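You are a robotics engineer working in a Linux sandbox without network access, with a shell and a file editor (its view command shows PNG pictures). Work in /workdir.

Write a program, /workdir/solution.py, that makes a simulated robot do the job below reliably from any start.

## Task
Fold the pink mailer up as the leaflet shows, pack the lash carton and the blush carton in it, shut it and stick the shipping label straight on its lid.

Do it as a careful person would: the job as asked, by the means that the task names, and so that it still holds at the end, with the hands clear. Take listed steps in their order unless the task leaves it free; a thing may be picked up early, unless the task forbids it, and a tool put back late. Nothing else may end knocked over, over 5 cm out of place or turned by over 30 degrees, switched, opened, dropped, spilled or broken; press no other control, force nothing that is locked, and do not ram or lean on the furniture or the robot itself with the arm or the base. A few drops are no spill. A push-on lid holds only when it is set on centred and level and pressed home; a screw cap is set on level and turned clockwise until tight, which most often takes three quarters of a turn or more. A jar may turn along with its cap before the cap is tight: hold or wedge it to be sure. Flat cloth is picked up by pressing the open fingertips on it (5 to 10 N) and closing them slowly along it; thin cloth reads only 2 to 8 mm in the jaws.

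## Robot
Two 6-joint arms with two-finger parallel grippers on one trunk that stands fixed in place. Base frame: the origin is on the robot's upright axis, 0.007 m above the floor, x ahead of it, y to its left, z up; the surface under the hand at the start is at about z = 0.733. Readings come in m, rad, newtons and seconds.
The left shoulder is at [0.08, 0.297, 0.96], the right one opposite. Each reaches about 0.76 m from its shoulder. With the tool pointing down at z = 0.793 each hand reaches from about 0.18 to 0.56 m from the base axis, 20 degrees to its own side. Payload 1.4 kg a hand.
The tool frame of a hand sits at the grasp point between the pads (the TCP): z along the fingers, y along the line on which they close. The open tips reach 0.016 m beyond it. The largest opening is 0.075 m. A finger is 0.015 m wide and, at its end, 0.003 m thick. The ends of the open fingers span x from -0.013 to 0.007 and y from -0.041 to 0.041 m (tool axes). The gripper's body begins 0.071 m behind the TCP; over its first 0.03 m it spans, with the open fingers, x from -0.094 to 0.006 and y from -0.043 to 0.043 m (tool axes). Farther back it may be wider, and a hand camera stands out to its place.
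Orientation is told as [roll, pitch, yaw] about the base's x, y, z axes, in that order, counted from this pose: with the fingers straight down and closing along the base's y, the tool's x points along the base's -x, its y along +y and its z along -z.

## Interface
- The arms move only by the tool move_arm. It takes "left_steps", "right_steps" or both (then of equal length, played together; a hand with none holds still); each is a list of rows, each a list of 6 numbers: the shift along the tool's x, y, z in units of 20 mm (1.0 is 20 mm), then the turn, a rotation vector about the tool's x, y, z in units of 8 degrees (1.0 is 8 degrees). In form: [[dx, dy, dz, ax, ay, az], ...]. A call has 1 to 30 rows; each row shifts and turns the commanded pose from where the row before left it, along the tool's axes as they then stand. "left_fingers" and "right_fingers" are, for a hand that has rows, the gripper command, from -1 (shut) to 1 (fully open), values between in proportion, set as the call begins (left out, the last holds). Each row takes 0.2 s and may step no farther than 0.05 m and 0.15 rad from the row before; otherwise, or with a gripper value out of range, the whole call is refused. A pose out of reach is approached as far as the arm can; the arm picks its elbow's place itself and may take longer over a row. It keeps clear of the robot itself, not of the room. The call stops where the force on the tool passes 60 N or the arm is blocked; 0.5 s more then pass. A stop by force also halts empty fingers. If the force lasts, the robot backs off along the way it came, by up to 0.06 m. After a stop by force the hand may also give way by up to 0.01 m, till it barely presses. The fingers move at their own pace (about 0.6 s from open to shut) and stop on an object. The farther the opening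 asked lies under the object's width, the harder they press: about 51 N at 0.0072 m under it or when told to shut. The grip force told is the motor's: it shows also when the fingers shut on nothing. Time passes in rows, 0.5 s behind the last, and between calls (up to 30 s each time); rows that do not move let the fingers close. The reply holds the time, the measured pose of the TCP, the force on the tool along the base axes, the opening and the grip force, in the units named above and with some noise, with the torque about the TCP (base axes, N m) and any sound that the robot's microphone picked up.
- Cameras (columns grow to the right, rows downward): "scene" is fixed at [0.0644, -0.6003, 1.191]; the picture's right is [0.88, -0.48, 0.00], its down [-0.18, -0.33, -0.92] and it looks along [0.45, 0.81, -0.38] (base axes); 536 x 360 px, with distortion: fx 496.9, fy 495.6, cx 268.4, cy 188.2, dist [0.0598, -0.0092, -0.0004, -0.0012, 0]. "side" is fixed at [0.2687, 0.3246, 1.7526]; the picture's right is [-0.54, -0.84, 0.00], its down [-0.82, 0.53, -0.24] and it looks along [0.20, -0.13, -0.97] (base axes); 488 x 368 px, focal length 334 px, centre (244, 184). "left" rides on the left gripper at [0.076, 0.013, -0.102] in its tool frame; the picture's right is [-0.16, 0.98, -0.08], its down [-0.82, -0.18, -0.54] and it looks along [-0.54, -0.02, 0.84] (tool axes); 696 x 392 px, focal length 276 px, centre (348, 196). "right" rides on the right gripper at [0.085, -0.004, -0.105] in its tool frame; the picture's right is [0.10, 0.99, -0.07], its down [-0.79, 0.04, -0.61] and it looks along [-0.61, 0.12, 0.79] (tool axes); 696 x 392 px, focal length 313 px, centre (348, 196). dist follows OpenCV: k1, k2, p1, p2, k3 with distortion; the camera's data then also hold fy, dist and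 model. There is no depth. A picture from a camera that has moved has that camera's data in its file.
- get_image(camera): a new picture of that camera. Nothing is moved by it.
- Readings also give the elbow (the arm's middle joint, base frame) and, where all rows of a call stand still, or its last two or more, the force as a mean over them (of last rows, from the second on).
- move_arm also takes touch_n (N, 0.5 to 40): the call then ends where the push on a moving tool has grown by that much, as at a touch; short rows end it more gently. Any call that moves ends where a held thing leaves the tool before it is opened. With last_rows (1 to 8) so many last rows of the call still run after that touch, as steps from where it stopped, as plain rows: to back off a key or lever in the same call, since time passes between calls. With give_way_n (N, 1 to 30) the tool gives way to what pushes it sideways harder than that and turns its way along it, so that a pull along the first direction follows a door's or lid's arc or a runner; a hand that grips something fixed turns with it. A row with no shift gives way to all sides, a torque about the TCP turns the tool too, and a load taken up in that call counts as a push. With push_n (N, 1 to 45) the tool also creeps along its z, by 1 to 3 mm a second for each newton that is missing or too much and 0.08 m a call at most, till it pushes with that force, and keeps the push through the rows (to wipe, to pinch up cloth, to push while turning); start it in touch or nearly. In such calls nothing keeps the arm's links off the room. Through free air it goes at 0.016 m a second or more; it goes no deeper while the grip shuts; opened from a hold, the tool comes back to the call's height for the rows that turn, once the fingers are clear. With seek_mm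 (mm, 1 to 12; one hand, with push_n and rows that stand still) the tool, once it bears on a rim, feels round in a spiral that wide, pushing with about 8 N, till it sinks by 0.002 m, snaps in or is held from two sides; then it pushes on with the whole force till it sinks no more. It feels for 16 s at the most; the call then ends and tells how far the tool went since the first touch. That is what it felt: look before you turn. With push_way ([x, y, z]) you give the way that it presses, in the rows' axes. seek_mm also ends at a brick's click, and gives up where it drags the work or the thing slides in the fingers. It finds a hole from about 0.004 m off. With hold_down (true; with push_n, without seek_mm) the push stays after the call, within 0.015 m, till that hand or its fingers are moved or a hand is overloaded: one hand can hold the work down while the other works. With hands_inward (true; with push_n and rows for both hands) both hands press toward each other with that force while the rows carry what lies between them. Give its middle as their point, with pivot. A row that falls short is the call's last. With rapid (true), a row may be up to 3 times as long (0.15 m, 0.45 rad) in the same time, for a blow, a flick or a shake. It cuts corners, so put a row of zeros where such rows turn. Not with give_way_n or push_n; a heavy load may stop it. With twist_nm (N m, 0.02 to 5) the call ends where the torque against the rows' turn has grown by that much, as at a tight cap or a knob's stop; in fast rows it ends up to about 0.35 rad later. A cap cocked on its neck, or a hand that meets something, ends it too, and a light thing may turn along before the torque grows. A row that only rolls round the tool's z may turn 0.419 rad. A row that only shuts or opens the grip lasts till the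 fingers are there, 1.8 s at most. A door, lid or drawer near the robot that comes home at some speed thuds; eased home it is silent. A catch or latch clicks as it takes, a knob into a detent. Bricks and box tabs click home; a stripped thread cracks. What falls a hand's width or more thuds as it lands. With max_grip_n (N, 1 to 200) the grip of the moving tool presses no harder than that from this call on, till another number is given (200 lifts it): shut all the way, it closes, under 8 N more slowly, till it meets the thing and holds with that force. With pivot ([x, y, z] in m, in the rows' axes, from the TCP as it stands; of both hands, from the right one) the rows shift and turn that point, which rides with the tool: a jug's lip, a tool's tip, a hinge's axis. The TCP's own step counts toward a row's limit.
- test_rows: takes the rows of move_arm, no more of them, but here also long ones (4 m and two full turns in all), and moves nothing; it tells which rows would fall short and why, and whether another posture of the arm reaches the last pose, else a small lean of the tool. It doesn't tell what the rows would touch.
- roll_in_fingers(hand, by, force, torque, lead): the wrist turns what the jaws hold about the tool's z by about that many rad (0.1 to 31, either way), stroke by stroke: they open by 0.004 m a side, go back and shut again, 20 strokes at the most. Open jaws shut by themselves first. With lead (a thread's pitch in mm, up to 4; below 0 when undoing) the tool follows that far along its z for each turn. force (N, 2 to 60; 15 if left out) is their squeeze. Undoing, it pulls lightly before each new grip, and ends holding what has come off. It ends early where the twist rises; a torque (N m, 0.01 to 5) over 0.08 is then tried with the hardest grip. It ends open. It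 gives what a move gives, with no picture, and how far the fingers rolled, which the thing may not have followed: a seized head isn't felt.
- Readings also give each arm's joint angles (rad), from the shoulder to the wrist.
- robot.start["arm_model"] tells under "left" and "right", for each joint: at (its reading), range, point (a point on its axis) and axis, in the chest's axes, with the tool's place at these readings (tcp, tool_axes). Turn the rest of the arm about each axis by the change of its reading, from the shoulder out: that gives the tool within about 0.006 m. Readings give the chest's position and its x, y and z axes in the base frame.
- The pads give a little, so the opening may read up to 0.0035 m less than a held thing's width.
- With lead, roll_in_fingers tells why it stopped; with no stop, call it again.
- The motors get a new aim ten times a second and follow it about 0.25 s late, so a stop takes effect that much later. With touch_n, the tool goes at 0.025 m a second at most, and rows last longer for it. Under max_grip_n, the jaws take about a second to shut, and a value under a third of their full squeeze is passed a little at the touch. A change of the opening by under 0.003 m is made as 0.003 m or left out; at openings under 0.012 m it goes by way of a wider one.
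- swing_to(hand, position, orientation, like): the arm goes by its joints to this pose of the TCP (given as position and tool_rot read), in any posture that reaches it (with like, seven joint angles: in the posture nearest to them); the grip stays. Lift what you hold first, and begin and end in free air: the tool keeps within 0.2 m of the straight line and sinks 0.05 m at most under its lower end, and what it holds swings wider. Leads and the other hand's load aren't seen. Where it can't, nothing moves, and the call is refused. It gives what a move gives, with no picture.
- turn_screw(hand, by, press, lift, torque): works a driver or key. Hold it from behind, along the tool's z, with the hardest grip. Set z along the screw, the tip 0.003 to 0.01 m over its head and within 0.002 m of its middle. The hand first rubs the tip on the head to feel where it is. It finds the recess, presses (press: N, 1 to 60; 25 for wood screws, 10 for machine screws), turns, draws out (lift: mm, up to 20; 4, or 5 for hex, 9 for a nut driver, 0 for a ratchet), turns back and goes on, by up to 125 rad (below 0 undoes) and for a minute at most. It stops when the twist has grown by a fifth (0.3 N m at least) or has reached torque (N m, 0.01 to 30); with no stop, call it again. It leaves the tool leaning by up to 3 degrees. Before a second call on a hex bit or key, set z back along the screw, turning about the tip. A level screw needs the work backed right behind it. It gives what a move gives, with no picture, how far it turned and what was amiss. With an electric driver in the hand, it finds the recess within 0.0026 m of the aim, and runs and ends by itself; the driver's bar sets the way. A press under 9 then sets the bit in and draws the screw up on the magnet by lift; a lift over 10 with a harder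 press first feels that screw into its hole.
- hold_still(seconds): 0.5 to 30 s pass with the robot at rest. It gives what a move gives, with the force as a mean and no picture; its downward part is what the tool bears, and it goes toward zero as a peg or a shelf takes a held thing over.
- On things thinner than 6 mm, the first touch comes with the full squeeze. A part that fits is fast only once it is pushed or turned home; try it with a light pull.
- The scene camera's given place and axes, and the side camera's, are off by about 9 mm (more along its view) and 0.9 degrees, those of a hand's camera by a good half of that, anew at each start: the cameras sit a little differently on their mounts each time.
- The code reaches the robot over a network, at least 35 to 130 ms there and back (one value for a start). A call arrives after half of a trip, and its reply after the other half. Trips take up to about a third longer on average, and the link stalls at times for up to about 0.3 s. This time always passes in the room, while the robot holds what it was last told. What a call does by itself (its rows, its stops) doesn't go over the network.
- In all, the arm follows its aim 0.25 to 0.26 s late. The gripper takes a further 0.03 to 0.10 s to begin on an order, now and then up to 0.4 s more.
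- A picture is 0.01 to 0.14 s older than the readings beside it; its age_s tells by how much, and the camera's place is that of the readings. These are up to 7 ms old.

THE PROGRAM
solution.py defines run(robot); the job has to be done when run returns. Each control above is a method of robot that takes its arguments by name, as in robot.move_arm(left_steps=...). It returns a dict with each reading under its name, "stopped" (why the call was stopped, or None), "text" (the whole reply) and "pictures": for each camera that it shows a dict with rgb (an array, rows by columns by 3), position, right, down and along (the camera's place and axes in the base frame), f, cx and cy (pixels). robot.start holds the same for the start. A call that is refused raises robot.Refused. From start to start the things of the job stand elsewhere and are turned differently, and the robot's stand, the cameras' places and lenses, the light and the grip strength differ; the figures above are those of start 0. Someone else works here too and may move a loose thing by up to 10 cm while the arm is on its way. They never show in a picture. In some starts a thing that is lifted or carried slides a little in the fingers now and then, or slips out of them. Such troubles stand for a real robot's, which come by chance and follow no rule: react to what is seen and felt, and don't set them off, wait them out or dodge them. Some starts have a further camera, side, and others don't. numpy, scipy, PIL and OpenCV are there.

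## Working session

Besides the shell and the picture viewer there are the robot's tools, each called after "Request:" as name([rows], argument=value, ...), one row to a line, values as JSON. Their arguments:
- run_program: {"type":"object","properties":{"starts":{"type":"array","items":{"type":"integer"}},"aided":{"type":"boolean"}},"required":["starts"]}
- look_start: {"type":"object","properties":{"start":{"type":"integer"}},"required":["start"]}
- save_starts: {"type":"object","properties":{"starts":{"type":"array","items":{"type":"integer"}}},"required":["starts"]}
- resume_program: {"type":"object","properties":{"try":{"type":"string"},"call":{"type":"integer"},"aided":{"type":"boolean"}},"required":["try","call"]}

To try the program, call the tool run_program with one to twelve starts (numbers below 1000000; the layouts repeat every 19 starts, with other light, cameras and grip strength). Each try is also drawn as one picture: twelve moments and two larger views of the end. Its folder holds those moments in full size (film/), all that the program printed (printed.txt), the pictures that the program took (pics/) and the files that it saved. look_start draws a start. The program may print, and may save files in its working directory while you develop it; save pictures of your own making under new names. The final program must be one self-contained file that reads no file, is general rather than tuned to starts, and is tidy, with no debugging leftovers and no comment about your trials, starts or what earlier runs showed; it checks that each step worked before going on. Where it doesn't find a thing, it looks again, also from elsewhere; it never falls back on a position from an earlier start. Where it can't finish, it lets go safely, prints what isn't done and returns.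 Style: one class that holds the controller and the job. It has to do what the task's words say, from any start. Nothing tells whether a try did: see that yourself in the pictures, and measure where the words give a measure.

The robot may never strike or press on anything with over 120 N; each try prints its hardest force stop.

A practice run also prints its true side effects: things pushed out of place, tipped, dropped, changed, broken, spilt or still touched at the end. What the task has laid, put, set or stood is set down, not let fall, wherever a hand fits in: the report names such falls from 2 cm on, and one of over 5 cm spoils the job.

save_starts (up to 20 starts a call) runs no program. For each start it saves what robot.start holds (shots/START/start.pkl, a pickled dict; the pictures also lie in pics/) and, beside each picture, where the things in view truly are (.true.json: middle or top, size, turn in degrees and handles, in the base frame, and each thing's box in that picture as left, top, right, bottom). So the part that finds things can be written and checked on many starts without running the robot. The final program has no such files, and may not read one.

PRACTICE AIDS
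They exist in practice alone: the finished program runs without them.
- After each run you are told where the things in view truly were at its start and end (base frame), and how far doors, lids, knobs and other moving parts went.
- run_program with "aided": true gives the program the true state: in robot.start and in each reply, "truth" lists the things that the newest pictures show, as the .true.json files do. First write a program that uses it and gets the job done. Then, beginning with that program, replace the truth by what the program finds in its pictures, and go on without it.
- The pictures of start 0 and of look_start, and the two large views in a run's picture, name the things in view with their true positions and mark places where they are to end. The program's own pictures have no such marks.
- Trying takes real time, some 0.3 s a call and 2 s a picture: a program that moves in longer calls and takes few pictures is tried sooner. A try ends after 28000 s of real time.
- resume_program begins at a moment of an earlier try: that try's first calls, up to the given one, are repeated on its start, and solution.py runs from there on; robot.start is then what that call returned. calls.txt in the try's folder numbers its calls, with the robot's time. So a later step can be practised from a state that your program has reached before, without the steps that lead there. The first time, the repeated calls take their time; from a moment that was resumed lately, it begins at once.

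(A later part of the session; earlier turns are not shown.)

```bash
cd /workdir && cat src/a_head.py
```

```text
"""Folds a roll-end mailer with two arms, packs two cartons in it, shuts it and labels it.

Lengths are in mm, forces in N and angles in rad unless a name or comment says degrees.
A pose is a 4x4 matrix. The mailer's frame lies on the table under the middle of its floor,
with x toward a side wall, y toward the lid and z up.
"""
import re

import cv2
import numpy as np
from scipy import ndimage
from scipy.optimize import least_squares
from scipy.spatial.transform import Rotation

DEG = np.pi / 180
SIDE = {"left": 1, "right": -1}
OTHER = {"left": "right", "right": "left"}

# The arm: each joint's axis, the link behind it, its range, its motor's stiffness in N mm / rad,
# and how far it gives, unseen by the motor, for each rad that the motor gives.
AXES = (2, 1, 1, 1, 0, 2)
LINKS = np.array([[20, 0, 0], [0, 0, 264], [245, 0, 60], [0, 0, -74], [0, 0, 0], [-44, 0, -166.3]])
LOW = np.array([-2.58, -1.536, -1.536, -3.107, -1.536, -2.059])
HIGH = np.array([2.58, 2.059, 1.483, -0.035, 1.536, 2.059])
STIFFNESS = np.array([80, 80, 80, 28, 11, 10.5]) * 1e3
GIVE = np.array([0.24, 0.11, 0.04, 0.12, 0.08, 0.1])
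DOWN = np.diag([-1.0, 1.0, -1.0])
TIP = np.array([0.0, 0.0, 16.0])
BASE = np.eye(4)
SLACK = np.zeros((2, 3))

# The arm's shape as rows of balls: the frame that carries a row, its first and last ball (x, y, z, radius), its count.
SHAPE = [(frame, np.linspace(first, last, count)) for frame, first, last, count in (
    (6, (0, 0, 10, 6), (-8, 0, -50, 16), 5), (6, (-12, 0, -4, 6), (-79, 0, -55, 10), 5),
    (6, (-85, -35, -67, 11), (-85, 35, -67, 11), 4), (6, (-5, -35, -67, 11), (-5, 35, -67, 11), 4),
    (6, (-45, -33, -67, 13), (-45, 33, -67, 13), 3), (6, (-44, 0, -100, 30), (-44, 0, -166, 33), 4),
    (6, (92, 0, -115, 20), (92, 0, -115, 20), 1), (6, (65, 0, -112, 8), (0, 0, -108, 8), 4),
    (3, (20, 0, -74, 34), (64, 0, -74, 36), 3), (3, (0, -20, 0, 33), (0, 20, 0, 33), 2),
    (2, (0, 0, 40, 45), (205, 0, 60, 35), 6))]

# Poses of the left hand for calibrating on the blank: x, y, height over the table, roll, pitch, yaw.
SURVEY = ((280, 170, 200, 0, 6, -20), (330, 200, 130, -30, 0, -10), (400, 230, 140, 0, -20, -80),
          (470, 230, 130, 15, 15, -105), (370, 230, 160, -5, 5, -65), (400, 150, 140, -20, -25, 10),
          (300, 160, 130, -10, 18, 25))

# The mailer's die cut.
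CARD = 2.7
HALF_OUTLINE = np.array([
    (12, -119.5), (95, -119.5), (95, -117.5), (123, -115.5), (147, -101.5), (147, -62.5), (144, -58),
    (161.3, -58), (161.3, -53.6), (168, -53.6), (229, -51.3), (229, -40), (231.5, -38), (231.5, -20),
    (229, -18), (229, 18), (231.5, 20), (231.5, 38), (229, 40), (229, 51.3), (168, 53.6), (161.3, 53.6),
    (161.3, 58), (144, 58), (147, 62.5), (147, 101.5), (123, 115.5), (95, 117.5), (91, 119.4), (87.2, 122),
    (98, 124.5), (110, 131.5), (121, 142.5), (131, 155), (140.3, 170), (140.3, 205), (87.2, 222.5),
    (87.2, 229.2), (82, 229.2), (82, 266), (80.5, 273.7), (76.1, 280.1), (69.7, 284.5), (62, 286)])
OUTLINE = np.r_[HALF_OUTLINE, HALF_OUTLINE[::-1] * [-1, 1], [(-9, -113), (-4, -109), (4, -109), (9, -113)]]
HUB = np.array([0, 45, 0])

# Nooks of the outline that face each other: a fingertip's seat in the one and in the other (x, y, way out in degrees).
NOOKS = [((-114, 124, 166), (114, 124, 14))]
for far_nook in ((154, 65, 45), (114, 124, 14), (89, 230, 37)):
    NOOKS += [((-154, -65, -135), far_nook), ((154, -65, -45), (-far_nook[0], far_nook[1], 180 - far_nook[2]))]

# Its panels: the one it hangs on, the way from there, how far out its crease lies, and its corners on the blank.
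PANELS = {
    "floor": (None, (0, 0), 0, [(-98.2, -56.5), (98.2, -56.5), (98.2, 56.5), (-98.2, 56.5)]),
    "front": ("floor", (0, -1), 56.5, [(95, -56.5), (-95, -56.5), (-95, -119.4), (95, -119.4)]),
    "back": ("floor", (0, 1), 56.5, [(-95, 56.5), (95, 56.5), (95, 119.4), (-95, 119.4)]),
    "lid": ("back", (0, 1), 119.4, [(-87.2, 119.4), (87.2, 119.4), (87.2, 229.2), (-87.2, 229.2)]),
    "tuck": ("lid", (0, 1), 229.2, [(-82, 229.2), (82, 229.2), (82, 270), (76, 281), (66, 286),
                                    (-66, 286), (-76, 281), (-82, 270)]),
    **{f"{side} {name}": (parent.format(side), (-sign, 0), crease, [(-sign * x, y) for x, y in corners])
       for side, sign in SIDE.items() for name, parent, crease, corners in (
           ("front ear", "front", 95, [(95, -59.5), (95, -117.5), (123, -115.5), (147, -101.5), (147, -62.5)]),
           ("back ear", "back", 95, [(95, 59.5), (95, 117.5), (123, 115.5), (147, 101.5), (147, 62.5)]),
           ("outer", "floor", 98.2, [(98.2, -58), (98.2, 58), (161.3, 58), (161.3, -58)]),
           ("top", "{} outer", 161.3, [(161.3, -53.6), (161.3, 53.6), (168, 53.6), (168, -53.6)]),
           ("inner", "{} top", 168, [(168, -53.6), (168, 53.6), (229, 51.3), (229, -51.3)]),
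           ("wing", "lid", 87.2, [(87.2, 222.5), (87.2, 122), (98, 124.5), (110, 131.5), (121, 142.5),
                                  (131, 155), (140.3, 170), (140.3, 205)]))}}


def turn(axis, angle):
    """Rotation matrix about the x, y or z axis (0, 1, 2)."""
    c, s = np.cos(angle), np.sin(angle)
    i, j = (axis + 1) % 3, (axis + 2) % 3
    rot = np.eye(3)
    rot[i, i], rot[i, j], rot[j, i], rot[j, j] = c, -s, s, c
    return rot


def from_rotvec(vec):
    return cv2.Rodrigues(np.array(vec, float))[0]


def to_rotvec(rot):
    return Rotation.from_matrix(rot).as_rotvec()


def pose(place=(0, 0, 0), rot=None):
    out = np.eye(4)
    out[:3, 3] = place
    if rot is not None:
        out[:3, :3] = rot
    return out


def nudge(six):
    """The small pose given by a shift and a rotation vector."""
    return pose(six[:3], from_rotvec(six[3:]))


def level_pose(x, y, z, yaw):
    return pose((x, y, z), turn(2, yaw))


def yaw_of(frame):
    return np.arctan2(frame[1, 0], frame[0, 0])


def invert(frame):
    return pose(-frame[:3, :3].T @ frame[:3, 3], frame[:3, :3].T)


def carry(frame, points):
    return np.asarray(points, float) @ frame[:3, :3].T + frame[:3, 3]


def between(a, b, share):
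    spin = to_rotvec(a[:3, :3].T @ b[:3, :3])
    return pose(a[:3, 3] + share * (b[:3, 3] - a[:3, 3]), a[:3, :3] @ from_rotvec(share * spin))


def unit(vec):
    vec = np.asarray(vec, float)
    return vec / (np.linalg.norm(vec, axis=-1, keepdims=True) + 1e-12)


def wrap(angle, period=2 * np.pi):
    return (angle + period / 2) % period - period / 2


def hand_rot(roll, pitch, yaw):
    """A hand's orientation from angles in degrees, counted from fingers down and closing along y."""
    return turn(2, yaw * DEG) @ turn(1, pitch * DEG) @ turn(0, roll * DEG) @ DOWN


def slant(lean, heading):
    """The direction that leans from straight down toward a heading, both in degrees."""
    return turn(2, heading * DEG) @ [np.sin(lean * DEG), 0, -np.cos(lean * DEG)]


def aimed(along, camera):
    """A hand's orientation from the way its fingers point and the side on which its camera stands."""
    along = unit(along)
    closing = unit(np.cross(along, camera))
    return np.array([np.cross(closing, along), closing, along]).T


def spot(frame, place, rot, push=(0, 0, 0), at=None):
    """A point of a path, given in a frame: the fingertips' pose, and their force and torque for a push at a point."""
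    torque = np.zeros(3) if at is None else np.cross(np.subtract(at, place), push)
    return frame @ pose(place, rot), np.array([push, torque]) @ frame[:3, :3].T


def folded(angles):
    """For each panel, the pose that takes it from the flat blank to where the creases' angles (degrees) put it."""
    frames = {"floor": BASE}
    for name, (parent, way, crease, _) in PANELS.items():
        if parent:
            rot = from_rotvec(np.array([way[1], -way[0], 0]) * angles.get(name, 0) * DEG)
            hinge = np.array([way[0] * crease, way[1] * crease, CARD / 2])
            frames[name] = frames[parent] @ pose(hinge - rot @ hinge, rot)
    return frames


def arm_frames(hand, joints):
    """The frames at the six joints, each turned by its joint, and then the tool's."""
    place, rot, frames = np.array([60.0, 300 * SIDE[hand], 960]), np.eye(3), []
    for axis, angle, link in zip(AXES, joints, LINKS):
        rot = rot @ turn(axis, angle)
        frames.append(pose(place, rot))
        place = place + rot @ link
    return frames + [pose(place, rot @ DOWN)]


def arm_joints(hand, tool):
    """The joint angles for a tool pose, and how far they are from their limits (below 0: out of reach)."""
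    rot = tool[:3, :3] @ DOWN
    wrist = tool[:3, 3] - rot @ LINKS[5] - [60, 300 * SIDE[hand], 960]
    yaw = np.arctan2(wrist[1], wrist[0])
    rest = turn(2, -yaw) @ rot
    pitch = np.arctan2(rest[0, 2], rest[2, 2])
    out, up = np.hypot(wrist[0], wrist[1]) - 20 + 74 * np.sin(pitch), wrist[2] + 74 * np.cos(pitch)
    span, upper, fore = np.hypot(out, up), 264, np.hypot(245, 60)
    shoulder = np.arctan2(out, up) - np.arccos(np.clip((upper**2 + span**2 - fore**2) / (2 * upper * span), -1, 1))
    elbow = np.arccos(np.clip((span**2 - upper**2 - fore**2) / (2 * upper * fore), -1, 1)) - np.arctan2(245, 60)
    joints = np.array([yaw, shoulder, elbow, pitch - shoulder - elbow,
                       -np.arcsin(np.clip(rest[1, 2], -1, 1)), np.arctan2(rest[1, 0], rest[1, 1])])
    return joints, min((joints - LOW).min(), (HIGH - joints).min(), (upper + fore - span) / 100)


def within_reach(hand, tip, joints):
    """The fingertip pose nearest to tip that the arm can take from these joint angles; it gives up orientation first."""
    if arm_joints(hand, tip @ pose(-TIP))[1] >= 0.07:
        return tip

    def misfit(x):
        gap = invert(tip) @ arm_frames(hand, x)[6] @ pose(TIP)
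        return np.r_[gap[:3, 3], 30 * to_rotvec(gap[:3, :3])]

    low, high = np.r_[LOW[:2] + 0.07, -1.0, LOW[3:] + 0.07], HIGH - 0.07
    fit = least_squares(misfit, np.clip(joints, low + 0.01, high - 0.01), bounds=(low, high), max_nfev=20, ftol=1e-3)
    return arm_frames(hand, fit.x)[6] @ pose(TIP)


def arm_balls(frames):
    """Balls (x, y, z, radius) that fill the hand and the forearm."""
    return np.concatenate([np.c_[carry(frames[index], row[:, :3]), row[:, 3]] for index, row in SHAPE])


def ball_gap(some, others):
    return (np.linalg.norm(some[:, None, :3] - others[:, :3], axis=2) - some[:, None, 3] - others[:, 3]).min()


def block_gap(balls, frame, half):
    """How far the nearest of the balls is from a block, given by its middle's frame and half its size."""
    beyond = np.abs(carry(invert(frame), balls[:, :3])) - half
    return (np.linalg.norm(np.maximum(beyond, 0), axis=1) + np.minimum(beyond.max(1), 0) - balls[:, 3]).min()


def body_gap(frames):
    """How far the hand is from where the robot's own guard stops it in front of the shoulders."""
    guard = np.c_[carry(frames[6], [(-32, 0, -67), (82, 0, -120), (-44, 0, -185)]), [93, 45, 45]]
    upper_arm = np.c_[np.linspace(frames[0][:3, 3] - [0, 0, 60], frames[2][:3, 3], 8), np.full(8, 30)]
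    return min(block_gap(guard, pose((0, 0, 829)), (138, 440, 21)), ball_gap(guard[:2], upper_arm))


def joint_torques(frames, point, force, torque=None):
    """The torque about each joint of a force and a torque that act at a point of the hand."""
    places = np.array([f[:3, 3] for f in frames[:6]])
    axes = np.array([f[:3, axis] for f, axis in zip(frames, AXES)])
    return np.cross(axes, point - places) @ force + (0 if torque is None else axes @ torque)


def true_tool(hand, joints, errors):
    """The tool's pose, given the joints' zero errors (6), the give of elbow and wrist (3) and a shift (3)."""
    frames = arm_frames(hand, joints)
    sag = joint_torques(frames, carry(frames[6], (-44, 0, -105)), np.array([0, 0, -0.011]))
    tool = arm_frames(hand, joints + errors[:6] + np.r_[0, 0, errors[6:9] * (sag[2:5] - [2.5, 0, 0]), 0])[6]
    tool[:3, 3] += errors[9:12]
    return tool


def camera_pose(picture):
    u, _, v = np.linalg.svd(np.array([picture["right"], picture["down"], picture["along"]]).T)
    return pose(1000 * np.asarray(picture["position"]), u @ v)


def project(view, points, eye=None):
    """Pixels (column, row) and depths of points in a view."""
    local = carry(invert(view["eye"] if eye is None else eye), points)
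    depth = np.maximum(local[..., 2], 1)
    u, v = local[..., 0] / depth, local[..., 1] / depth
    if view.get("dist") is not None:
        k1, k2, p1, p2, k3 = view["dist"]
        r = np.minimum(u * u + v * v, 1)
        gain = 1 + r * (k1 + r * (k2 + r * k3))
        u, v = u * gain + 2 * p1 * u * v + p2 * (r + 2 * u * u), v * gain + p1 * (r + 2 * v * v) + 2 * p2 * u * v
    pixels = np.stack([view["f"] * u + view["cx"] - 0.5, view.get("fy", view["f"]) * v + view["cy"] - 0.5], -1)
    return pixels, local[..., 2]


def in_view(view, pixels, depth, border=3):
    rows, cols = view["rgb"].shape[:2]
    return (depth > 15) & (pixels >= border).all(-1) & (pixels < [cols - 1 - border, rows - 1 - border]).all(-1)


def sample(image, pixels):
    """Interpolated values of an image at a 2-d array of pixels."""
    pixels = np.clip(pixels, -1e4, 1e4).astype(np.float32)
    return cv2.remap(image, pixels[..., 0], pixels[..., 1], cv2.INTER_LINEAR, borderMode=cv2.BORDER_REPLICATE)


def along_edges(corners, step, shortest=8):
    """Points spread along a closed polygon's longer edges, and the edges' directions there."""
    points, ways = [], []
    for a, b in zip(corners, np.roll(corners, -1, 0)):
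        length = np.linalg.norm(b - a)
        if length >= shortest:
            count = max(1, int(length / step))
            points += [a + (b - a) * (i + 0.5) / count for i in range(count)]
            ways += [(b - a) / length] * count
    return np.array(points), np.array(ways)


def log_pink(rgb):
    """How pink each pixel is; neither brightness nor a colour cast changes the differences."""
    return np.log(cv2.GaussianBlur(rgb.astype(np.float32), (0, 0), 0.7) + 12) @ np.float32([1, -2, 1])


def strongest_step(image, usable, pixels, normals, reach):
    """Where the image falls most steeply along each normal: offsets in pixels and heights of the steps."""
    offsets = np.arange(-reach - 3, reach + 3.01, 0.5)
    lines = pixels[:, None] + offsets[None, :, None] * normals[:, None]
    values, good = sample(image, lines), sample(usable.astype(np.float32), lines) > 0.5
    fall = 0.65 * (values[:, 4:-8] - values[:, 8:-4] + values[:, 5:-7] - values[:, 7:-5])
    index = np.arange(len(fall))
    best = (fall * (good[:, 12:] & good[:, :-12])).argmax(1).clip(1, fall.shape[1] - 2)
    before, peak, after = (fall[index, best + i] for i in (-1, 0, 1))
    fine = ((before - after) / (before + after - 2 * peak - 1e-9) / 4).clip(-0.5, 0.5)
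    return offsets[6:-6][best] + fine, peak * (good[index, best] & good[index, best + 12])
```

```bash
cd /workdir && cat src/b_core.py
```

```text
class MailerJob:
    """The controller of both arms and the job that they do."""

    def __init__(self, robot):
        self.robot = robot
        self.reading = robot.start
        self.aim = {hand: self.read_tool(hand) for hand in SIDE}
        self.errors = {hand: np.zeros(12) for hand in SIDE}
        self.trim = {hand: np.zeros(6) for hand in SIDE}
        self.goal = {hand: (self.aim[hand] @ pose(TIP), SLACK) for hand in SIDE}
        self.load = {hand: SLACK for hand in SIDE}
        pictures = robot.start["pictures"]
        self.mount = {hand: invert(self.aim[hand]) @ camera_pose(pictures[hand]) for hand in SIDE}
        self.fixed_eye = {name: camera_pose(pictures[name]) for name in pictures if name not in SIDE}
        self.table = 740.0
        self.box = None
        self.heard = []

    # ---------------------------------------------------------------- readings

    def read_tool(self, hand):
        rot = Rotation.from_euler("xyz", self.reading[hand + "_tool_rot"]).as_matrix() @ DOWN
        return pose(1000 * np.asarray(self.reading[hand + "_position"]), rot)

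    def read_joints(self, hand):
        return arm_joints(hand, self.read_tool(hand))[0]

    def tool(self, hand):
        joints = self.read_joints(hand)
        if self.goal[hand][1].any():
            joints -= GIVE * (arm_joints(hand, self.aim[hand])[0] - self.trim[hand] - joints)
        return true_tool(hand, joints, self.errors[hand])

    def tip(self, hand):
        """The pose of the point midway between the fingertips."""
        return self.tool(hand) @ pose(TIP)

    def opening(self, hand):
        return 1000 * self.reading[hand + "_gripper_width"]

    def force(self, hand):
        return np.asarray(self.reading[hand + "_wrist_force"], float)

    def look(self, camera):
        view = dict(self.robot.get_image(camera=camera)["pictures"][camera], name=camera)
        if camera in SIDE:
            view.update(joints=self.read_joints(camera), eye=self.tool(camera) @ self.mount[camera])
        else:
            view.update(eye=self.fixed_eye[camera])
        return view

    # ---------------------------------------------------------------- motion

    def motor_joints(self, hand, tip):
        """The joint readings at which the fingertips truly have this pose."""
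        wanted = tip @ pose(-TIP)
        target = arm_joints(hand, wanted)[0]
        joints = target
        for _ in range(2):
            joints = joints + target - arm_joints(hand, true_tool(hand, joints, self.errors[hand]))[0]
        return joints

    def command(self, hand, tip, push):
        """The tool pose to ask for, so that the soft arm has its fingertips at tip while they push with push."""
        possible = within_reach(hand, tip, self.read_joints(hand))
        gap = invert(tip) @ possible
        if np.linalg.norm(gap[:3, 3]) > 10 or np.linalg.norm(to_rotvec(gap[:3, :3])) > 0.5:
            raise RuntimeError(f"the {hand} hand can't reach {tip[:3, 3].round()}")
        bent(self, hand, gap)
        joints = self.motor_joints(hand, possible)
        joints += self.trim[hand] + joint_torques(arm_frames(hand, joints), tip[:3, 3], *push) * (1 + GIVE) / STIFFNESS
        return arm_frames(hand, np.clip(joints, LOW + 0.04, HIGH - 0.04))[6]

    def move(self, fingers=None, speed=150, squeeze=None, **paths):
        """Takes the hands together through lists of (fingertip pose, push), at most at speed in mm/s.

        A hand that has no list and holds the mailer down pushes back against the other.
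        """
        self.load.update({hand: path[-1][1] for hand, path in paths.items()})
        for hand in set(SIDE) - set(paths):
            if self.load[hand][0, 2] < -12:
                paths[hand] = [(self.goal[hand][0], self.load[hand] - push * [[0.8, 0.8, 0], [0, 0, 0]])
                               for _, push in paths[OTHER[hand]]]
        stops = {hand: [] for hand in paths}
        for index in range(max(map(len, paths.values()))):
            goals = {hand: path[min(index, len(path) - 1)] for hand, path in paths.items()}
            count = 1
            for hand, (tip, push) in goals.items():
                step = invert(self.goal[hand][0]) @ tip
                count = max(count, np.linalg.norm(step[:3, 3]) / (0.2 * speed),
                            np.linalg.norm(to_rotvec(step[:3, :3])) / 0.125,
                            np.linalg.norm(push[0] - self.goal[hand][1][0]) / 6)
            count = int(np.ceil(count))
            for hand, (tip, push) in goals.items():
                start, load = self.goal[hand]
                stops[hand] += [self.command(hand, between(start, tip, i / count), load + (push - load) * i / count)
                                for i in range(1, count + 1)]
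                self.goal[hand] = (tip, push)
        options = {hand + "_fingers": width / 37.5 - 1 for hand, width in (fingers or {}).items()}
        self.send(stops, options if squeeze is None else dict(options, max_grip_n=squeeze))

    def send(self, stops, options):
        """Turns commanded tool poses into rows and plays them; a call that ends as the jaws' load gives way goes on."""
        rows, served = {hand: [] for hand in stops}, []
        for index, aims in enumerate(zip(*stops.values())):
            steps = [invert(self.aim[hand]) @ aim for hand, aim in zip(stops, aims)]
            count = int(max(max(np.linalg.norm(s[:3, 3]) / 48, np.linalg.norm(to_rotvec(s[:3, :3])) / 0.147)
                            for s in steps)) + 1
            served += [index] * count
            for hand, aim, step in zip(stops, aims, steps):
                spin = to_rotvec(step[:3, :3]) / count
                rows[hand] += [np.r_[from_rotvec(-i * spin) @ step[:3, 3] / count / 20, spin / (8 * DEG)].tolist()
                               for i in range(count)]
                self.aim[hand] = aim
        for first in range(0, len(served), 30):
            self.note(self.robot.move_arm(**{h + "_steps": r[first:first + 30] for h, r in rows.items()}, **options))
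            why = self.reading["stopped"] or ("out of reach" if "out of reach" in self.reading["text"] else None)
            if why:
                self.aim.update({hand: self.read_tool(hand) for hand in stops})
                slip = re.search(r"row (\d+).*left the tool", why)
                if slip:
                    index = served[first + int(slip[1]) - 1]
                    return self.send({hand: aims[index:] for hand, aims in stops.items()}, options)
                for hand in stops:
                    self.goal[hand], self.trim[hand], self.load[hand] = (self.tip(hand), SLACK), np.zeros(6), SLACK
                raise RuntimeError(f"a move fell short ({why})")

    def note(self, reply):
        self.reading = reply
        self.heard += [line for line in reply["text"].splitlines() if "click" in line or "thud" in line]

    def settle(self, *hands, within=1.0):
        """In free air, corrects the commands for what friction and weight keep the hands from their goals."""
        for _ in range(3):
            off = [h for h in hands if np.linalg.norm(self.tip(h)[:3, 3] - self.goal[h][0][:3, 3]) > within]
            if not off:
                break
            for hand in off:
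                miss = self.motor_joints(hand, self.goal[hand][0]) - self.read_joints(hand)
                self.trim[hand] = np.clip(self.trim[hand] + 0.8 * miss, -0.04, 0.04)
            self.move(**{hand: [self.goal[hand]] for hand in off})
```

```bash
cd /workdir && cat src/c_calib.py src/d_plan.py
```

```text
    # ---------------------------------------------------------------- finding the blank, calibrating on it

    def top_view(self, view, image, height, scale=5):
        """An image laid out on a level plane: rows run along base x from 0, columns along y from -800."""
        x, y = np.mgrid[0:1000:scale, -800:800:scale]
        pixels, depth = project(view, np.stack([x, y, np.full(x.shape, height)], -1))
        return sample(image, pixels), in_view(view, pixels, depth)

    def spot_blank(self, view):
        """The pose at which the flat blank's shape best fits a view, and the contrast of that fit."""
        pink, seen = self.top_view(view, log_pink(view["rgb"]), self.table)
        seen &= self.top_view(view, view["rgb"].max(2), self.table)[0] > 90
        if not seen.any():
            return np.eye(4), 0.0
        pink = (np.clip(pink - np.percentile(pink[seen], 30), 0, 0.4) - 0.17) * seen
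        best = (-np.inf, None, None)
        for yaw in np.arange(0, 360, 4) * DEG:
            inside = np.zeros((141, 141), np.uint8)
            corners = OUTLINE @ turn(2, yaw)[:2, :2].T / 5 + 70
            cv2.fillPoly(inside, [np.int32(corners[:, ::-1] * 16)], 1, shift=4)
            shape = 1.5 * inside - 0.5 * cv2.dilate(inside, np.ones((9, 9), np.uint8))
            score = cv2.filter2D(np.float32(pink), -1, np.float32(shape), borderType=cv2.BORDER_CONSTANT)
            if score.max() > best[0]:
                best = (score.max(), np.unravel_index(score.argmax(), score.shape), yaw)
        score, (row, col), yaw = best
        return level_pose(5 * row, 5 * col - 800, self.table, yaw), score / inside.sum()

    def trace_blank(self, view, blank, reaches=(30, 18, 10, 6, 4, 3)):
        """Follows the flat blank's outline in a view.

        Gives the camera's pose in the blank's frame, with a matrix that weighs small changes of it, or None.
        """
        points, ways = along_edges(np.c_[OUTLINE, np.full(len(OUTLINE), CARD)], 4)
        start, shift = invert(blank) @ view["eye"], np.zeros(6)
        scale = np.array([1, 1, 1, 0.004, 0.004, 0.004])
        pink, lit = log_pink(view["rgb"]), view["rgb"].max(2) > 80
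        for reach in reaches:
            eye = start @ nudge(shift * scale)
            pixels, depth = project(view, points, eye)
            normals = unit(project(view, points + ways, eye)[0] - pixels)[:, ::-1] * [-1, 1]
            offset, height = strongest_step(pink, lit, pixels, normals, reach)
            found = in_view(view, pixels, depth) & (height > 0.12)
            if found.sum() < 90:
                return None
            targets, across = (pixels + offset[:, None] * normals)[found], normals[found]

            def misfit(x):
                moved = project(view, points[found], start @ nudge(x * scale))[0]
                return np.r_[((moved - targets) * across).sum(1) / max(0.5, reach / 6), x / 30]

            fit = least_squares(misfit, shift, loss="cauchy", max_nfev=15)
            shift = fit.x
            if reach == 6:
                bench = np.median(sample(view["rgb"], (targets + 5 * across)[None])[0], 0)
                pink = cv2.GaussianBlur(np.float32(view["rgb"] @ ([1, -2, 1] / bench)), (0, 0), 0.7)
        if (np.abs(fit.fun) < 1.5).sum() < max(90, 0.65 * found.sum()):
            return None
        spread = np.linalg.inv(fit.jac.T @ fit.jac) * 9 + np.eye(6) * 0.5
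        return start @ nudge(shift * scale), np.linalg.cholesky(np.linalg.inv(spread)).T / scale

    def finger_ends(self, hand, views):
        """The open fingers' ends: their places in the tool's frame and their pixels in the hand's camera."""
        light = np.max([view["rgb"].mean(2) for view in views], 0).astype(np.float32)
        ends, pixels = [], []
        for side in (-1, 1):
            end = np.array([6.3, side * (self.opening(hand) / 2 + 1.4), 15.5])
            guess, root = project(views[0], [end, end - [6, 0, 20]], self.mount[hand])[0]
            ahead = unit(guess - root)
            u, v = np.mgrid[-45:30:0.25, -35:35:0.25]
            patch = guess + u[..., None] * ahead + v[..., None] * ahead[::-1] * [-1, 1]
            values = sample(light, patch)
            labels, count = ndimage.label(values < (np.percentile(values, 1) + np.median(values)) / 2)
            if count:
                finger = labels == 1 + np.argmax(np.bincount(labels.ravel())[1:])
                far = u[finger].max()
                ends.append(end)
                pixels.append(guess + far * ahead + v[finger & (u > far - 2)].mean() * ahead[::-1] * [-1, 1])
        return np.array(ends), np.array(pixels)

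    def solve_arms(self, sights, fingers):
        """Fits both arms' errors, the hand cameras' mounts and the blank's pose to the traced views."""
        prior = np.r_[np.array([0.6, 0.8, 0.8, 2, 1, 3, 0.2, 0.5, 0.5]) * DEG, 2, 2, 2, 4, 4, 4, [0.5 * DEG] * 3]
        usual = np.r_[np.zeros(6), np.array([0.1, 0.7, 0.7]) * DEG, np.zeros(9)]
        start = self.box

        def unpack(x):
            arms = {hand: usual + prior * part for hand, part in zip(SIDE, x[4:].reshape(2, -1))}
            return start @ level_pose(*x[:3], x[3] / 200), arms

        def misfit(x):
            blank, arms = unpack(x)
            out = [x[4:]]
            for hand, values in arms.items():
                mount = self.mount[hand] @ nudge(values[12:])
                for view, (eye, weights) in sights[hand]:
                    gap = invert(blank @ eye) @ true_tool(hand, view["joints"], values[:12]) @ mount
                    out.append(weights @ np.r_[gap[:3, 3], to_rotvec(gap[:3, :3])])
                ends, pixels = fingers[hand]
                out.append((project(view, ends, mount)[0] - pixels).ravel() / 0.5)
            return np.concatenate(out)

        fit = least_squares(misfit, np.zeros(40), max_nfev=6)
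        fit = least_squares(misfit, fit.x, loss="soft_l1", f_scale=2, max_nfev=8)
        self.box, arms = unpack(fit.x)
        self.table = self.box[2, 3]
        for hand, values in arms.items():
            self.errors[hand], self.mount[hand] = values[:12], self.mount[hand] @ nudge(values[12:])
            joints = arm_joints(hand, self.aim[hand])[0] - self.trim[hand]
            self.goal[hand] = (true_tool(hand, joints, self.errors[hand]) @ pose(TIP), SLACK)
        return fit

    def hover(self, hand, x, y, height, roll=0, pitch=0, yaw=0, middle=0.0):
        """A path point over the table, given for the left hand and mirrored about y = middle for the right."""
        side = SIDE[hand]
        return spot(BASE, (x, middle + side * y, self.table + height), hand_rot(side * roll, pitch, side * yaw))

    def calibrate(self):
        """Looks at the flat blank from several poses of each hand and calibrates arms and cameras on it."""
        blank, contrast = self.spot_blank(self.look("scene"))
        middle = np.clip(blank[1, 3], -100, 130) if contrast > 0.1 else 0.0
        views, sights = {hand: [] for hand in SIDE}, {hand: [] for hand in SIDE}
        for sideways in (middle, middle - 80 * np.sign(middle + 0.1)):
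            for place in SURVEY:
                self.move(fingers={hand: 75 for hand in SIDE}, speed=220,
                          **{hand: [self.hover(hand, *place, middle=sideways)] for hand in SIDE})
                for hand in SIDE:
                    view = self.look(hand)
                    views[hand].append(view)
                    blank, contrast = self.spot_blank(view)
                    traced = self.trace_blank(view, blank) if contrast > 0.07 else None
                    if traced:
                        sights[hand].append((view, traced))
            guesses = np.array([view["eye"] @ invert(eye) for hand in SIDE for view, (eye, _) in sights[hand]])
            if len(guesses):
                ends = guesses[:, :3] @ [0, 250, 0, 1]
                typical = guesses[np.linalg.norm(ends[:, None] - ends, axis=2).sum(1).argmin()]
                self.box = level_pose(*typical[:3, 3], yaw_of(typical))
                for hand in SIDE:
                    sights[hand] = [(view, traced) for view, traced in sights[hand] if np.linalg.norm(
                        (self.box @ traced[0] - view["eye"])[:3, 3]) < 60]
            if min(map(len, sights.values())) >= 5:
                break
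        else:
            raise RuntimeError("the flat mailer was not found")
        self.fit = self.solve_arms(sights, {hand: self.finger_ends(hand, views[hand]) for hand in SIDE})
        self.sights = [len(s) for s in sights.values()]


    # ---------------------------------------------------------------- making room

    def feeder_gap(self, balls):
        """How far the nearest of the balls is from the feeder and its label."""
        return block_gap(balls, self.label @ pose((0, 28, -37)), (61, 71, 38))

    def ease(self, hand, *points):
        """How far, roughly in mm, path points stay from the arm's limits, its body and the feeder; 25 is ample."""
        least = 25
        for tip, _ in points:
            joints, room = arm_joints(hand, tip @ pose(-TIP))
            frames = arm_frames(hand, joints)
            least = min(least, 100 * room - 7, body_gap(frames), self.feeder_gap(arm_balls(frames)))
        return least

    def in_nook(self, hand, nook, facing, poses):
        """The path on which a fingertip goes down by a nook of the blank, bears into it and takes it through poses."""
        seat, out = np.array([*nook[:2], 0]), slant(90, nook[2])
        inward = unit(unit([*facing[:2], 0] - seat) - 0.5 * out)

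        def point(frame, off=0, z=0, press=0, squeeze=0, lead=0):
            place = carry(frame, seat + off * out + [0, 0, z])
            x, y = place[:2] - [60, 300 * SIDE[hand]]
            rot = hand_rot(-4 * SIDE[hand], min(0, 470 - np.hypot(x, y)) / 6, np.arctan2(y, x) / DEG / 2)
            return spot(BASE, place, rot, lead + frame[:3, :3] @ (squeeze * inward - [0, 0, press]))

        path = [point(poses[0], 22, z) for z in (70, 8)] + [point(poses[0], 22, 0, 3), point(poses[0], 0, 0, 3, 5)]
        path += [point(b, 0, 0, 3, 3, 3.5 * unit(carry(b, seat) - carry(a, seat))) for a, b in zip(poses, poses[1:])]
        return path + [point(poses[-1], 10, 0, 1, -1), point(poses[-1], 22, 15), point(poses[-1], 22, 70)]

    def slide_blank(self, target):
        """Takes the flat blank between two fingertips and slides it toward a pose, as far as one stroke goes."""
        swing, start, end = wrap(yaw_of(target) - yaw_of(self.box)), carry(self.box, HUB), carry(target, HUB)
        strokes = []
        for part in {np.clip(swing, -limit * DEG, limit * DEG) for limit in (0, 35, 55, 75)}:
            poses = []
            for share in np.linspace(0, 1, 7):
                nearer = 35 * share * min(1, abs(swing - share * part) / 0.4)
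                hub = start + min(1, 1.5 * share) * (end - start) - [nearer, 0, 0]
                poses.append(level_pose(*hub, yaw_of(self.box) + share * part) @ pose(-HUB))
            for pair in NOOKS:
                left, right = sorted(pair, key=lambda nook: -poses[3][1, :2] @ nook[:2])
                paths = {"left": self.in_nook("left", left, right, poses), "right": self.in_nook("right", right, left, poses)}
                abreast = min(frame[1, :2] @ unit(np.subtract(left[:2], right[:2])) for frame in poses)
                ease = min(self.ease(hand, *path[::3]) for hand, path in paths.items()) if abreast > 0.5 else -200
                strokes.append((ease + 20 * abreast + 20 * abs(part), paths, poses[-1]))
        score, paths, self.box = max(strokes, key=lambda stroke: stroke[0])
        self.move(fingers={hand: 0 for hand in SIDE}, speed=200, **{hand: path[:2] for hand, path in paths.items()})
        self.move(speed=100, **{hand: path[2:-3] for hand, path in paths.items()}); status(self, f"slid {score:.0f}", *SIDE)
        self.move(**{hand: path[-3:] for hand, path in paths.items()})

    def bring_blank(self, target):
        for _ in range(8):
            if abs(wrap(yaw_of(target) - yaw_of(self.box))) < 5 * DEG and np.linalg.norm((target - self.box)[:2, 3]) < 15:
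                return
            self.slide_blank(target)
            relocate(self)
        raise RuntimeError("the flat mailer could not be slid into place")
```

```bash
cd /workdir && cat src/e_fold.py
```

```text
    # ---------------------------------------------------------------- path points on the mailer

    def near(self, hand, place, along, camera=(0, -1, 0), push=(0, 0, 0), pad=(0, 0, 0), on=BASE, at=None):
        """A path point in the mailer's frame, given for the left hand and mirrored for the right.

        pad leads from place to the middle of the jaws; on is a panel's frame that carries it all along.
        """
        mirror = np.diag([SIDE[hand], 1, 1])
        flip = mirror @ on[:3, :3]
        rot = aimed(flip @ along, flip @ camera)
        shift = rot[:, 1] * np.sign(rot[:, 1] @ flip @ pad) * np.linalg.norm(pad)
        return spot(self.box, mirror @ carry(on, place) + shift, rot, mirror @ push, None if at is None else mirror @ at)

    def place_of(self, hand):
        """Where a hand's fingertips are in the mailer's frame, mirrored for the right hand."""
        return carry(invert(self.box), self.tip(hand)[:3, 3]) * [SIDE[hand], 1, 1]

    def shifted(self, hand, by):
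        """The path point, without a push, that lies by so much (mailer's axes, mirrored) from the hand's goal."""
        return pose(self.box[:3, :3] @ (np.array([SIDE[hand], 1, 1]) * by)) @ self.goal[hand][0], SLACK

    def rise(self, hand, height=110):
        """Path points that take the load off a hand and raise it clear of the walls."""
        return [self.shifted(hand, (0, 0, 0)), self.shifted(hand, (0, -10, max(0, height - self.place_of(hand)[2])))]

    def stand_by(self, hand):
        return self.near(hand, (-200, -10, 150), slant(20, 25), slant(90, -120))

    def hold_down(self, hand, x, y, along, camera, force=24, height=45):
        """Presses the mailer on the table with shut fingers."""
        point = lambda z, push=0: self.near(hand, (x, y, z), along, camera, (0, 0, -push))
        rise = [self.shifted(hand, (0, 0, z)) for z in (0, max(0, height - self.place_of(hand)[2]))]
        self.move(fingers={hand: 0}, speed=200, **{hand: rise + [point(height), point(8), point(4), point(4, force)]})

    def let_go(self, hand, back=(0, 0, 100), width=None):
        """Takes the load off a hand, opens it to width and draws it back."""
        self.move(fingers=None if width is None else {hand: width},
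                  **{hand: [self.shifted(hand, by) for by in ((0, 0, 0), (0, 0, 0), back)]})

    def grip(self, hand, force=200):
        """Shuts the jaws where they are; gives the width of what they hold."""
        self.move(fingers={hand: 0}, squeeze=force, **{hand: [self.goal[hand]] * (2 if force > 50 else 4)})
        return self.opening(hand)

    # ---------------------------------------------------------------- folding the tray

    def by_edge(self, hand, crease, y, pitch=0.0):
        """Gives a function for path points on arcs about the crease of a side panel that lies flat."""
        def arc(radius, angle, lean, inward=0, lift=0, pad=0, z=0):
            c, s = np.cos(angle * DEG), np.sin(angle * DEG)
            return self.near(hand, (crease - radius * c, y, z + radius * s), slant(lean, 0) + [0, pitch, 0], pad=(pad, 0, 0),
                             push=(inward * c + lift * s, 0, lift * c - inward * s))
        return arc

    def prise(self, hand, arc, length, top=46):
        """Bends a flat side panel up by its cut edge, so that it stays ajar; tells whether the finger held on."""
        self.move(fingers={hand: 0}, speed=200, **{hand: [arc(length + 8, 0, 3, z=z) for z in (60, 8)]})
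        path = [arc(length + 8, 0, 3, 0, -4)] * 2 + [arc(length + 4, 0, 3, 3, -4), arc(length, 0, 3, 6, -4), arc(length, 0, 3, 5.5, -1)]
        path += [arc(length, a, 3 - 0.4 * a, 5.5, 1.6 * min(1, a / 13)) for a in np.array([0, 0.1, 0.25, 0.5, 0.75, 1]) * top]
        self.move(speed=100, **{hand: path})
        held = np.linalg.norm(self.tip(hand)[:3, 3] - path[-1][0][:3, 3]) < 14
        status(self, f"V {held}", hand)
        self.move(fingers={hand: 0}, **{hand: [arc(length + 2, top - 6, -10), arc(length + 20, top - 16, 5)]})
        return held

    def pinch(self, hand, arc, length, depth=26):
        """Gets a finger under a panel that is ajar and pinches it."""
        self.move(fingers={hand: 30}, **{hand: [arc(length + 20, 16, 35, pad=15), arc(length + 12, 0, 48, pad=15, z=10)]})
        status(self, "before", hand)
        self.move(speed=60, **{hand: [arc(length - 10, 0, 48, 1, 0, 15, z=9)]})
        status(self, "in", hand)
        self.move(speed=80, **{hand: [arc(length - 14, 28, 48, 2, 1, 15), arc(length - depth, 42, 48, 1, 1, 15)]})
        status(self, "under", hand)
        self.move(fingers={hand: 0}, squeeze=200, speed=40, **{hand: [arc(length - depth, 42, 48)]})
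        status(self, "grip", hand)
        return self.opening(hand) > 1

    def on_front_wall(self, hand, angle, push=(0, 0, 0), back=0, lift=0, x=-45, lean=30, draw=1 / 3):
        """The path point at which a hand has the front wall between its jaws."""
        along = slant(90, 90 - lean)
        return self.near(hand, (x, -82.5, CARD / 2) - back * along, along, (-1, 0, 0), push,
                         on=pose((0, -lift * draw, lift)) @ folded({"front": angle})["front"])

    def on_lid(self, hand, angle, push=(0, 0, 0), depth=17, lift=0, tilt=0, dip=28, rake=0, gap=0, wall=None, at=None):
        """The path point at which a hand has the lid's wing between its jaws, the floor tilted about its front edge."""
        wall = angle if wall is None else wall
        frame = pose((0, -56.5 - lift / 3, lift), turn(0, tilt * DEG)) @ pose((0, 56.5, 0))
        frame = frame @ folded({"back": wall - tilt, "lid": angle - wall})["lid"]
        along = turn(1, rake * DEG) @ slant(90, -dip)
        return self.near(hand, (-96, 184, CARD / 2) + depth * along, along, (0, -1, 0), push, (0, 0, gap / 2), frame, at)

    def raise_front_wall(self):
        """Pulls the front wall up by its left ear and takes it over with the right hand."""
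        self.hold_down("right", 0, 26, slant(32, 2), slant(90, -192), 25); status(self, "hold", "right")
        for _ in range(4):
            if self.prise("left", self.by_edge("left", -95, -82), 52):
                if self.pinch("left", self.by_edge("left", -95, -90, 0.45), 52):
                    break
        else:
            raise RuntimeError("no ear")
        place = self.place_of("left")

        def on_ear(angle, push, back=0):
            along = unit(slant(48, 0) + [0, 0.45, 0])
            return self.near("left", place - back * along, along, push=push, on=folded({"front": angle})["front"])

        self.move(left=[on_ear(15, (0, 0.5, 2)), on_ear(32, (0, 1, 1.5)), on_ear(52, (0, 1, 1)), on_ear(52, (0, 0, -3))]); status(self, 50, "left")
        self.move(fingers={"right": 34}, speed=200, right=self.rise("right", 80) + [self.on_front_wall("right", 56, back=66)]); status(self, "over", "left")
        self.move(speed=100, right=[self.on_front_wall("right", 50, back=55), self.on_front_wall("right", 50)]); snap(self, "f")
        self.grip("right"); status(self, "pinch", "right")
        self.move(fingers={"left": 26}, left=[on_ear(50, (0, 0, 0), back) for back in (0, 0, 0, 50)]); status(self, "off", "left")

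    def raise_back_wall(self):
        """Swings the blank up by its lid, which creases the front wall; then takes the lid and creases the back wall."""
        lid = lambda *a, **k: self.on_lid("left", *a, **k)
        wall = lambda *a, **k: self.on_front_wall("right", *a, **k)
        low = lambda x, y, z: self.near("left", (x, y, z), slant(53, 12), pad=(0, 0, 36))
        self.move(fingers={"left": 72}, speed=200, right=[wall(angle, lift=z) for angle, z in ((45, 0), (42, 60), (48, 150))],
                  left=[self.shifted("left", (-20, 0, 40)), low(-200, 120, 70), low(-195, 105, 7)]); status(self, "by", "left"); snap(self, "b")
        self.move(speed=100, left=[low(-96, 116, 7)]); status(self, "in", "left"); snap(self, "b")
        stages = ((55, 110, -6, 0, 1.0, -18, 27, 66), (66, 70, 8, 15, 1.2, -14, 27, 24), (78, 30, 28, 35, 1.4, -4, 27, 6), (80, 15, 50, 58, 1.4, 12, 22, 6),
                  (70, 15, 68, 76, 1.4, 22, 15, 6), (62, 15, 80, 90, 1.6, 30, 11, 6))
        pulls = [stage[4] * slant(180 + stage[3], 90) for stage in stages]
        for (front, lift, tilt, angle, _, dip, rake, gap), pull in zip(stages, pulls):
            self.move(fingers={"left": gap + 3}, left=[lid(angle, pull, 0, lift, tilt, dip, rake, gap)], right=[wall(front, -pull, lift=lift)]); status(self, "swung", "left", "right"); angle==58 and snap(self, "b",.8,(0,20,110))
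        self.grip("left"); status(self, "lid", "left", "right")
        self.note(self.robot.hold_still(seconds=7)); status(self, "held", "left")
        depth = self.place_of("left")[0] + 96 + self.place_of("right")[0] + 45
        wing = lambda angle, pull, press, lift=0, tilt=0: lid(angle, (0, -pull, -press), depth, lift, tilt, 30, 11)
        self.move(left=[wing(90, 3, 1, 15, 78), wing(90, 3, 2, 15, 62)], right=[wall(66, (0, 3, 1), lift=15), wall(86, (0, 3, 2), lift=15)]); status(self, "crease", "left", "right")
        self.move(left=[wing(90, 3, 4, 12, 45), wing(90, 3, 4, 8, 22), wing(88, 2, 4)],
                  right=[wall(angle, (0, pull, up), lift=z) for angle, pull, up, z in ((80, 3, 4, 12), (80, 3, 3, 8), (84, 1.5, -1, 0))]); status(self, "down", "left", "right"); snap(self, "l")
        self.move(left=[wing(84, 0.5, 7)], right=[wall(84)])
        self.move(fingers={"right": 30}, right=[wall(84, back=back) for back in (0, 0, 60)] + [self.stand_by("right")]); status(self, "off", "right")
        self.move(left=[wing(100, 1, 8), wing(115, 1, 7), wing(132, 0.5, 6)]); status(self, "over", "left"); snap(self, "f")
        self.note(self.robot.hold_still(seconds=5))
        self.move(left=[wing(120, 0, 3), wing(100, 0, 2), wing(80, 0, 1)]); status(self, "back", "left")

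    def on_lid_corner(self, hand, wall, lid=0, press=0, pull=0, back=0):
        along = slant(90, -45)
        return self.near(hand, (-74, 194, CARD / 2) - back * along, along, (0, -1, 0), (0, -pull, -press),
                         on=folded({"back": wall, "lid": lid})["lid"], at=(-25, 56, 120))

    def hold_lid(self, hand):
        self.move(fingers={hand: 30}, **{hand: [self.shifted(hand, (0, 0, 0))] * 2})
        relocate(self)
        self.move(**{hand: [self.on_lid_corner(hand, self.angles["back"], self.angles["lid"], back=back) for back in (30, 0)]}); status(self, "deep", hand)
        self.grip(hand)
        self.move(**{hand: [self.on_lid_corner(hand, 84, press=1)]})

    def bear_down(self, hand, point):
        """Sets the mailer down lightly, so that it comes to rest unstrained, and then presses it on the table."""
        self.move(**{hand: [(point[0], point[1] / 8)] * 3 + [point]}); status(self, "hold", hand)

    def carry_box(self, hand, target):
        up = self.shifted(hand, (0, 0, 50))
        self.move(**{hand: [up, (target @ invert(self.box) @ up[0], SLACK)]})
        self.box = target

    def fold_ear(self, hand, wall):
        way, name = 1 if wall == "back" else -1, f"left {wall} ear"
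        keys = ((self.angles[wall], 46, -10, -72), (88, 49, 50, -42), (88, 48, 84, -97), (85, 51, 87, -87)) if way > 0 else (
            (self.angles[wall], 32, 35, -150), (92, 32, 28, -135), (88, 32, 15, -125), (80, 32, 5, -120))

        def point(angle, pull=0, gap=4, up=0, radius=39):
            tilt, lean, heading, camera = (np.interp(angle, (0, 55, 95, 140), values) for values in zip(*keys))
            frame = folded({wall: tilt, name: angle})[name]
            return self.near(hand, carry(frame, (-95 - radius, way * (76 + 7 * way), -gap)) + [0, 0, up], slant(lean, heading), slant(90, camera), frame[:3, :3] @ [pull / 4, 0, pull])
        start = min(40, self.angles[f"{hand} {wall} ear"])
        self.move(fingers={hand: 0}, speed=200, **{hand: [point(0, 0, 5, 60, 90), point(min(0, start), 0, 19 + 5 * way, 6, 72), point(start, 0, 19 + 5 * way, 4)]}); status(self, "at", hand)
        self.move(speed=100, **{hand: [point(a, 2.5) for a in (15, 35, 55, 75, 95)]}); status(self, 90, hand)
        self.move(speed=100, **{hand: [point(120, 2.5)] + [point(150, 2.5)] * 3}); status(self, 140, hand); snap(self, "t")
        self.move(**{hand: [point(125, 1), point(100, up=8), point(75, up=14), point(60, gap=14, up=16)]}); status(self, "off", hand)
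        self.let_go(hand, (-70, 0, 30))

    def on_strip(self, hand, outer, ridge, radius, lean, pull=0, gap=0, z=-3, pitch=0.55):
        frame = folded({"left outer": outer, "left top": ridge / 2, "left inner": ridge / 2})["left inner"]
        return self.near(hand, carry(frame, (-168 - radius, -12, z)), slant(lean, 0) + [0, pitch, 0], push=frame[:3, :3] @ [0, 0, pull], pad=(-gap / 2, 0, 0))

    def crease_front_wall(self, hand):
        """Presses the front wall hard over the floor, so that it springs back no farther than upright."""
        def point(angle, push=0, gap=4):
            place = carry(folded({"front": angle})["front"], (-45, -108, -gap))
            return self.near(hand, place, slant(25, 20), (-1, -0.3, 0), push * slant(min(90, 190 - 1.1 * angle), 90))
        self.move(fingers={hand: 0}, speed=200, **{hand: [self.near(hand, (-45, -95, 110), slant(25, 20), (-1, -0.3, 0)), point(75, gap=16)]})
        self.move(speed=80, **{hand: [point(90, 2, 0), point(110, 4, 0), point(130, 6, 0), point(142, 10, 0)]}); status(self, 10, hand)
        self.move(speed=80, **{hand: [point(146, 18, 0)]}); status(self, 18, hand)
        self.move(speed=80, **{hand: [point(150, 26, 0)]}); status(self, 26, hand); snap(self, "r")
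        self.note(self.robot.hold_still(seconds=6)); status(self, "held", hand)
        self.move(speed=80, **{hand: [point(140, 5, 0), point(120, 2), point(100), point(80, gap=12)]}); status(self, "off", hand)
        self.let_go(hand, (-40, -10, 60))

    def right_front_wall(self, hand):
        """Pushes the front wall upright."""
        point = lambda y, z, push=0: self.near(hand, (-70, y, z), slant(35, 60), slant(90, -150), (0, push, 0))
        self.move(speed=200, **{hand: [point(-100, 90), point(-95, 50)]})
        self.move(speed=80, **{hand: [point(-60, 50, 2), point(-56, 50, 3), point(-56, 50, 3), point(-80, 50), point(-95, 90)]}); status(self, "upright", hand)

    def roll_side(self, hand):
        point = lambda *a: self.on_strip(hand, *a)
        other = OTHER[hand]
        hold, up = self.goal[other], self.shifted(other, (0, 0, 55))
        under = lambda x, z: self.near(hand, (x, 0, z), slant(50, 0) + [0, 0.4, 0])
        self.move(fingers={hand: 0}, speed=200, **{hand: [under(-250, 90), under(-255, 9)], other: [up]}); status(self, "lifted", other); snap(self, "F")
        self.move(**{hand: [under(-208, 9)]}); status(self, "at", hand)
        self.bear_down(other, hold); relocate(self)
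        self.move(**{hand: [point(15, 4, 38, 52, 1.2), point(30, 4, 35, 48, 1.5)]}); status(self, "down", hand, other); snap(self, "f")
        self.move(**{hand: [point(a, 4, 35, 60 - a / 2.2, 1.5) for a in (40, 55, 70, 90)]}); status(self, "up", hand); snap(self, "f")
        self.move(fingers={hand: 64}, **{hand: [point(90, 12, 37, 18, 1.8, g) for g in (10, 37, 64)]}); status(self, "open", hand)
        self.move(**{hand: [point(90, a, 42, 18, 4, 64) for a in (30, 55)]}); status(self, 55, hand)
        self.move(fingers={hand: 58}, **{hand: [point(90, a, 38, 8, 4, 58) for a in (80, 105)]}); status(self, 105, hand); snap(self, "f")
        astride = lambda z, gap, press=0, y=-12, pitch=0.55: self.near(hand, (-100 + gap / 2, y, z), (0, pitch, -1), push=(0, 0, -press))
        for gap, z, press in ((48, 39, 5), (38, 26, 5), (29, 17, 1)):
            self.move(fingers={hand: gap}, squeeze=200, **{hand: [astride(z, gap, press, 12 - gap / 2, 0.8 - gap / 200)]}); status(self, gap, hand)
        self.move(fingers={hand: 0}, squeeze=16, **{hand: [astride(20, 10, -1, 2, 0.7)] * 3}); status(self, "soft", hand)
        self.move(fingers={hand: 0}, squeeze=7, **{hand: [astride(14, 10, press, 2, 0.7) for press in (14, 14, 14, 0)]}); status(self, "pressed", hand)

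    def leave_side(self, hand):
        self.move(fingers={hand: 40}, **{hand: [self.shifted(hand, by) for by in ((0, 0, 0), (0, 0, 0), (0, -20, 90))]}); status(self, "off", hand)

    def press_ridge(self, hand):
        """Presses the tabs of a rolled side home."""
        point = lambda z, press=0: self.near(hand, (-89, -8, z), (0.08, 0.45, -1), (-1, 0, 0), (0, 0, -press))
        self.move(fingers={hand: 0}, speed=200, **{hand: [self.aside(hand), point(90), point(74)]})
        for press in (6, 15, 25):
            self.move(**{hand: [point(66, press)] * 2}); status(self, press, hand)
        self.move(speed=200, **{hand: [point(68), point(100), self.aside(hand)]}); status(self, "off")
```

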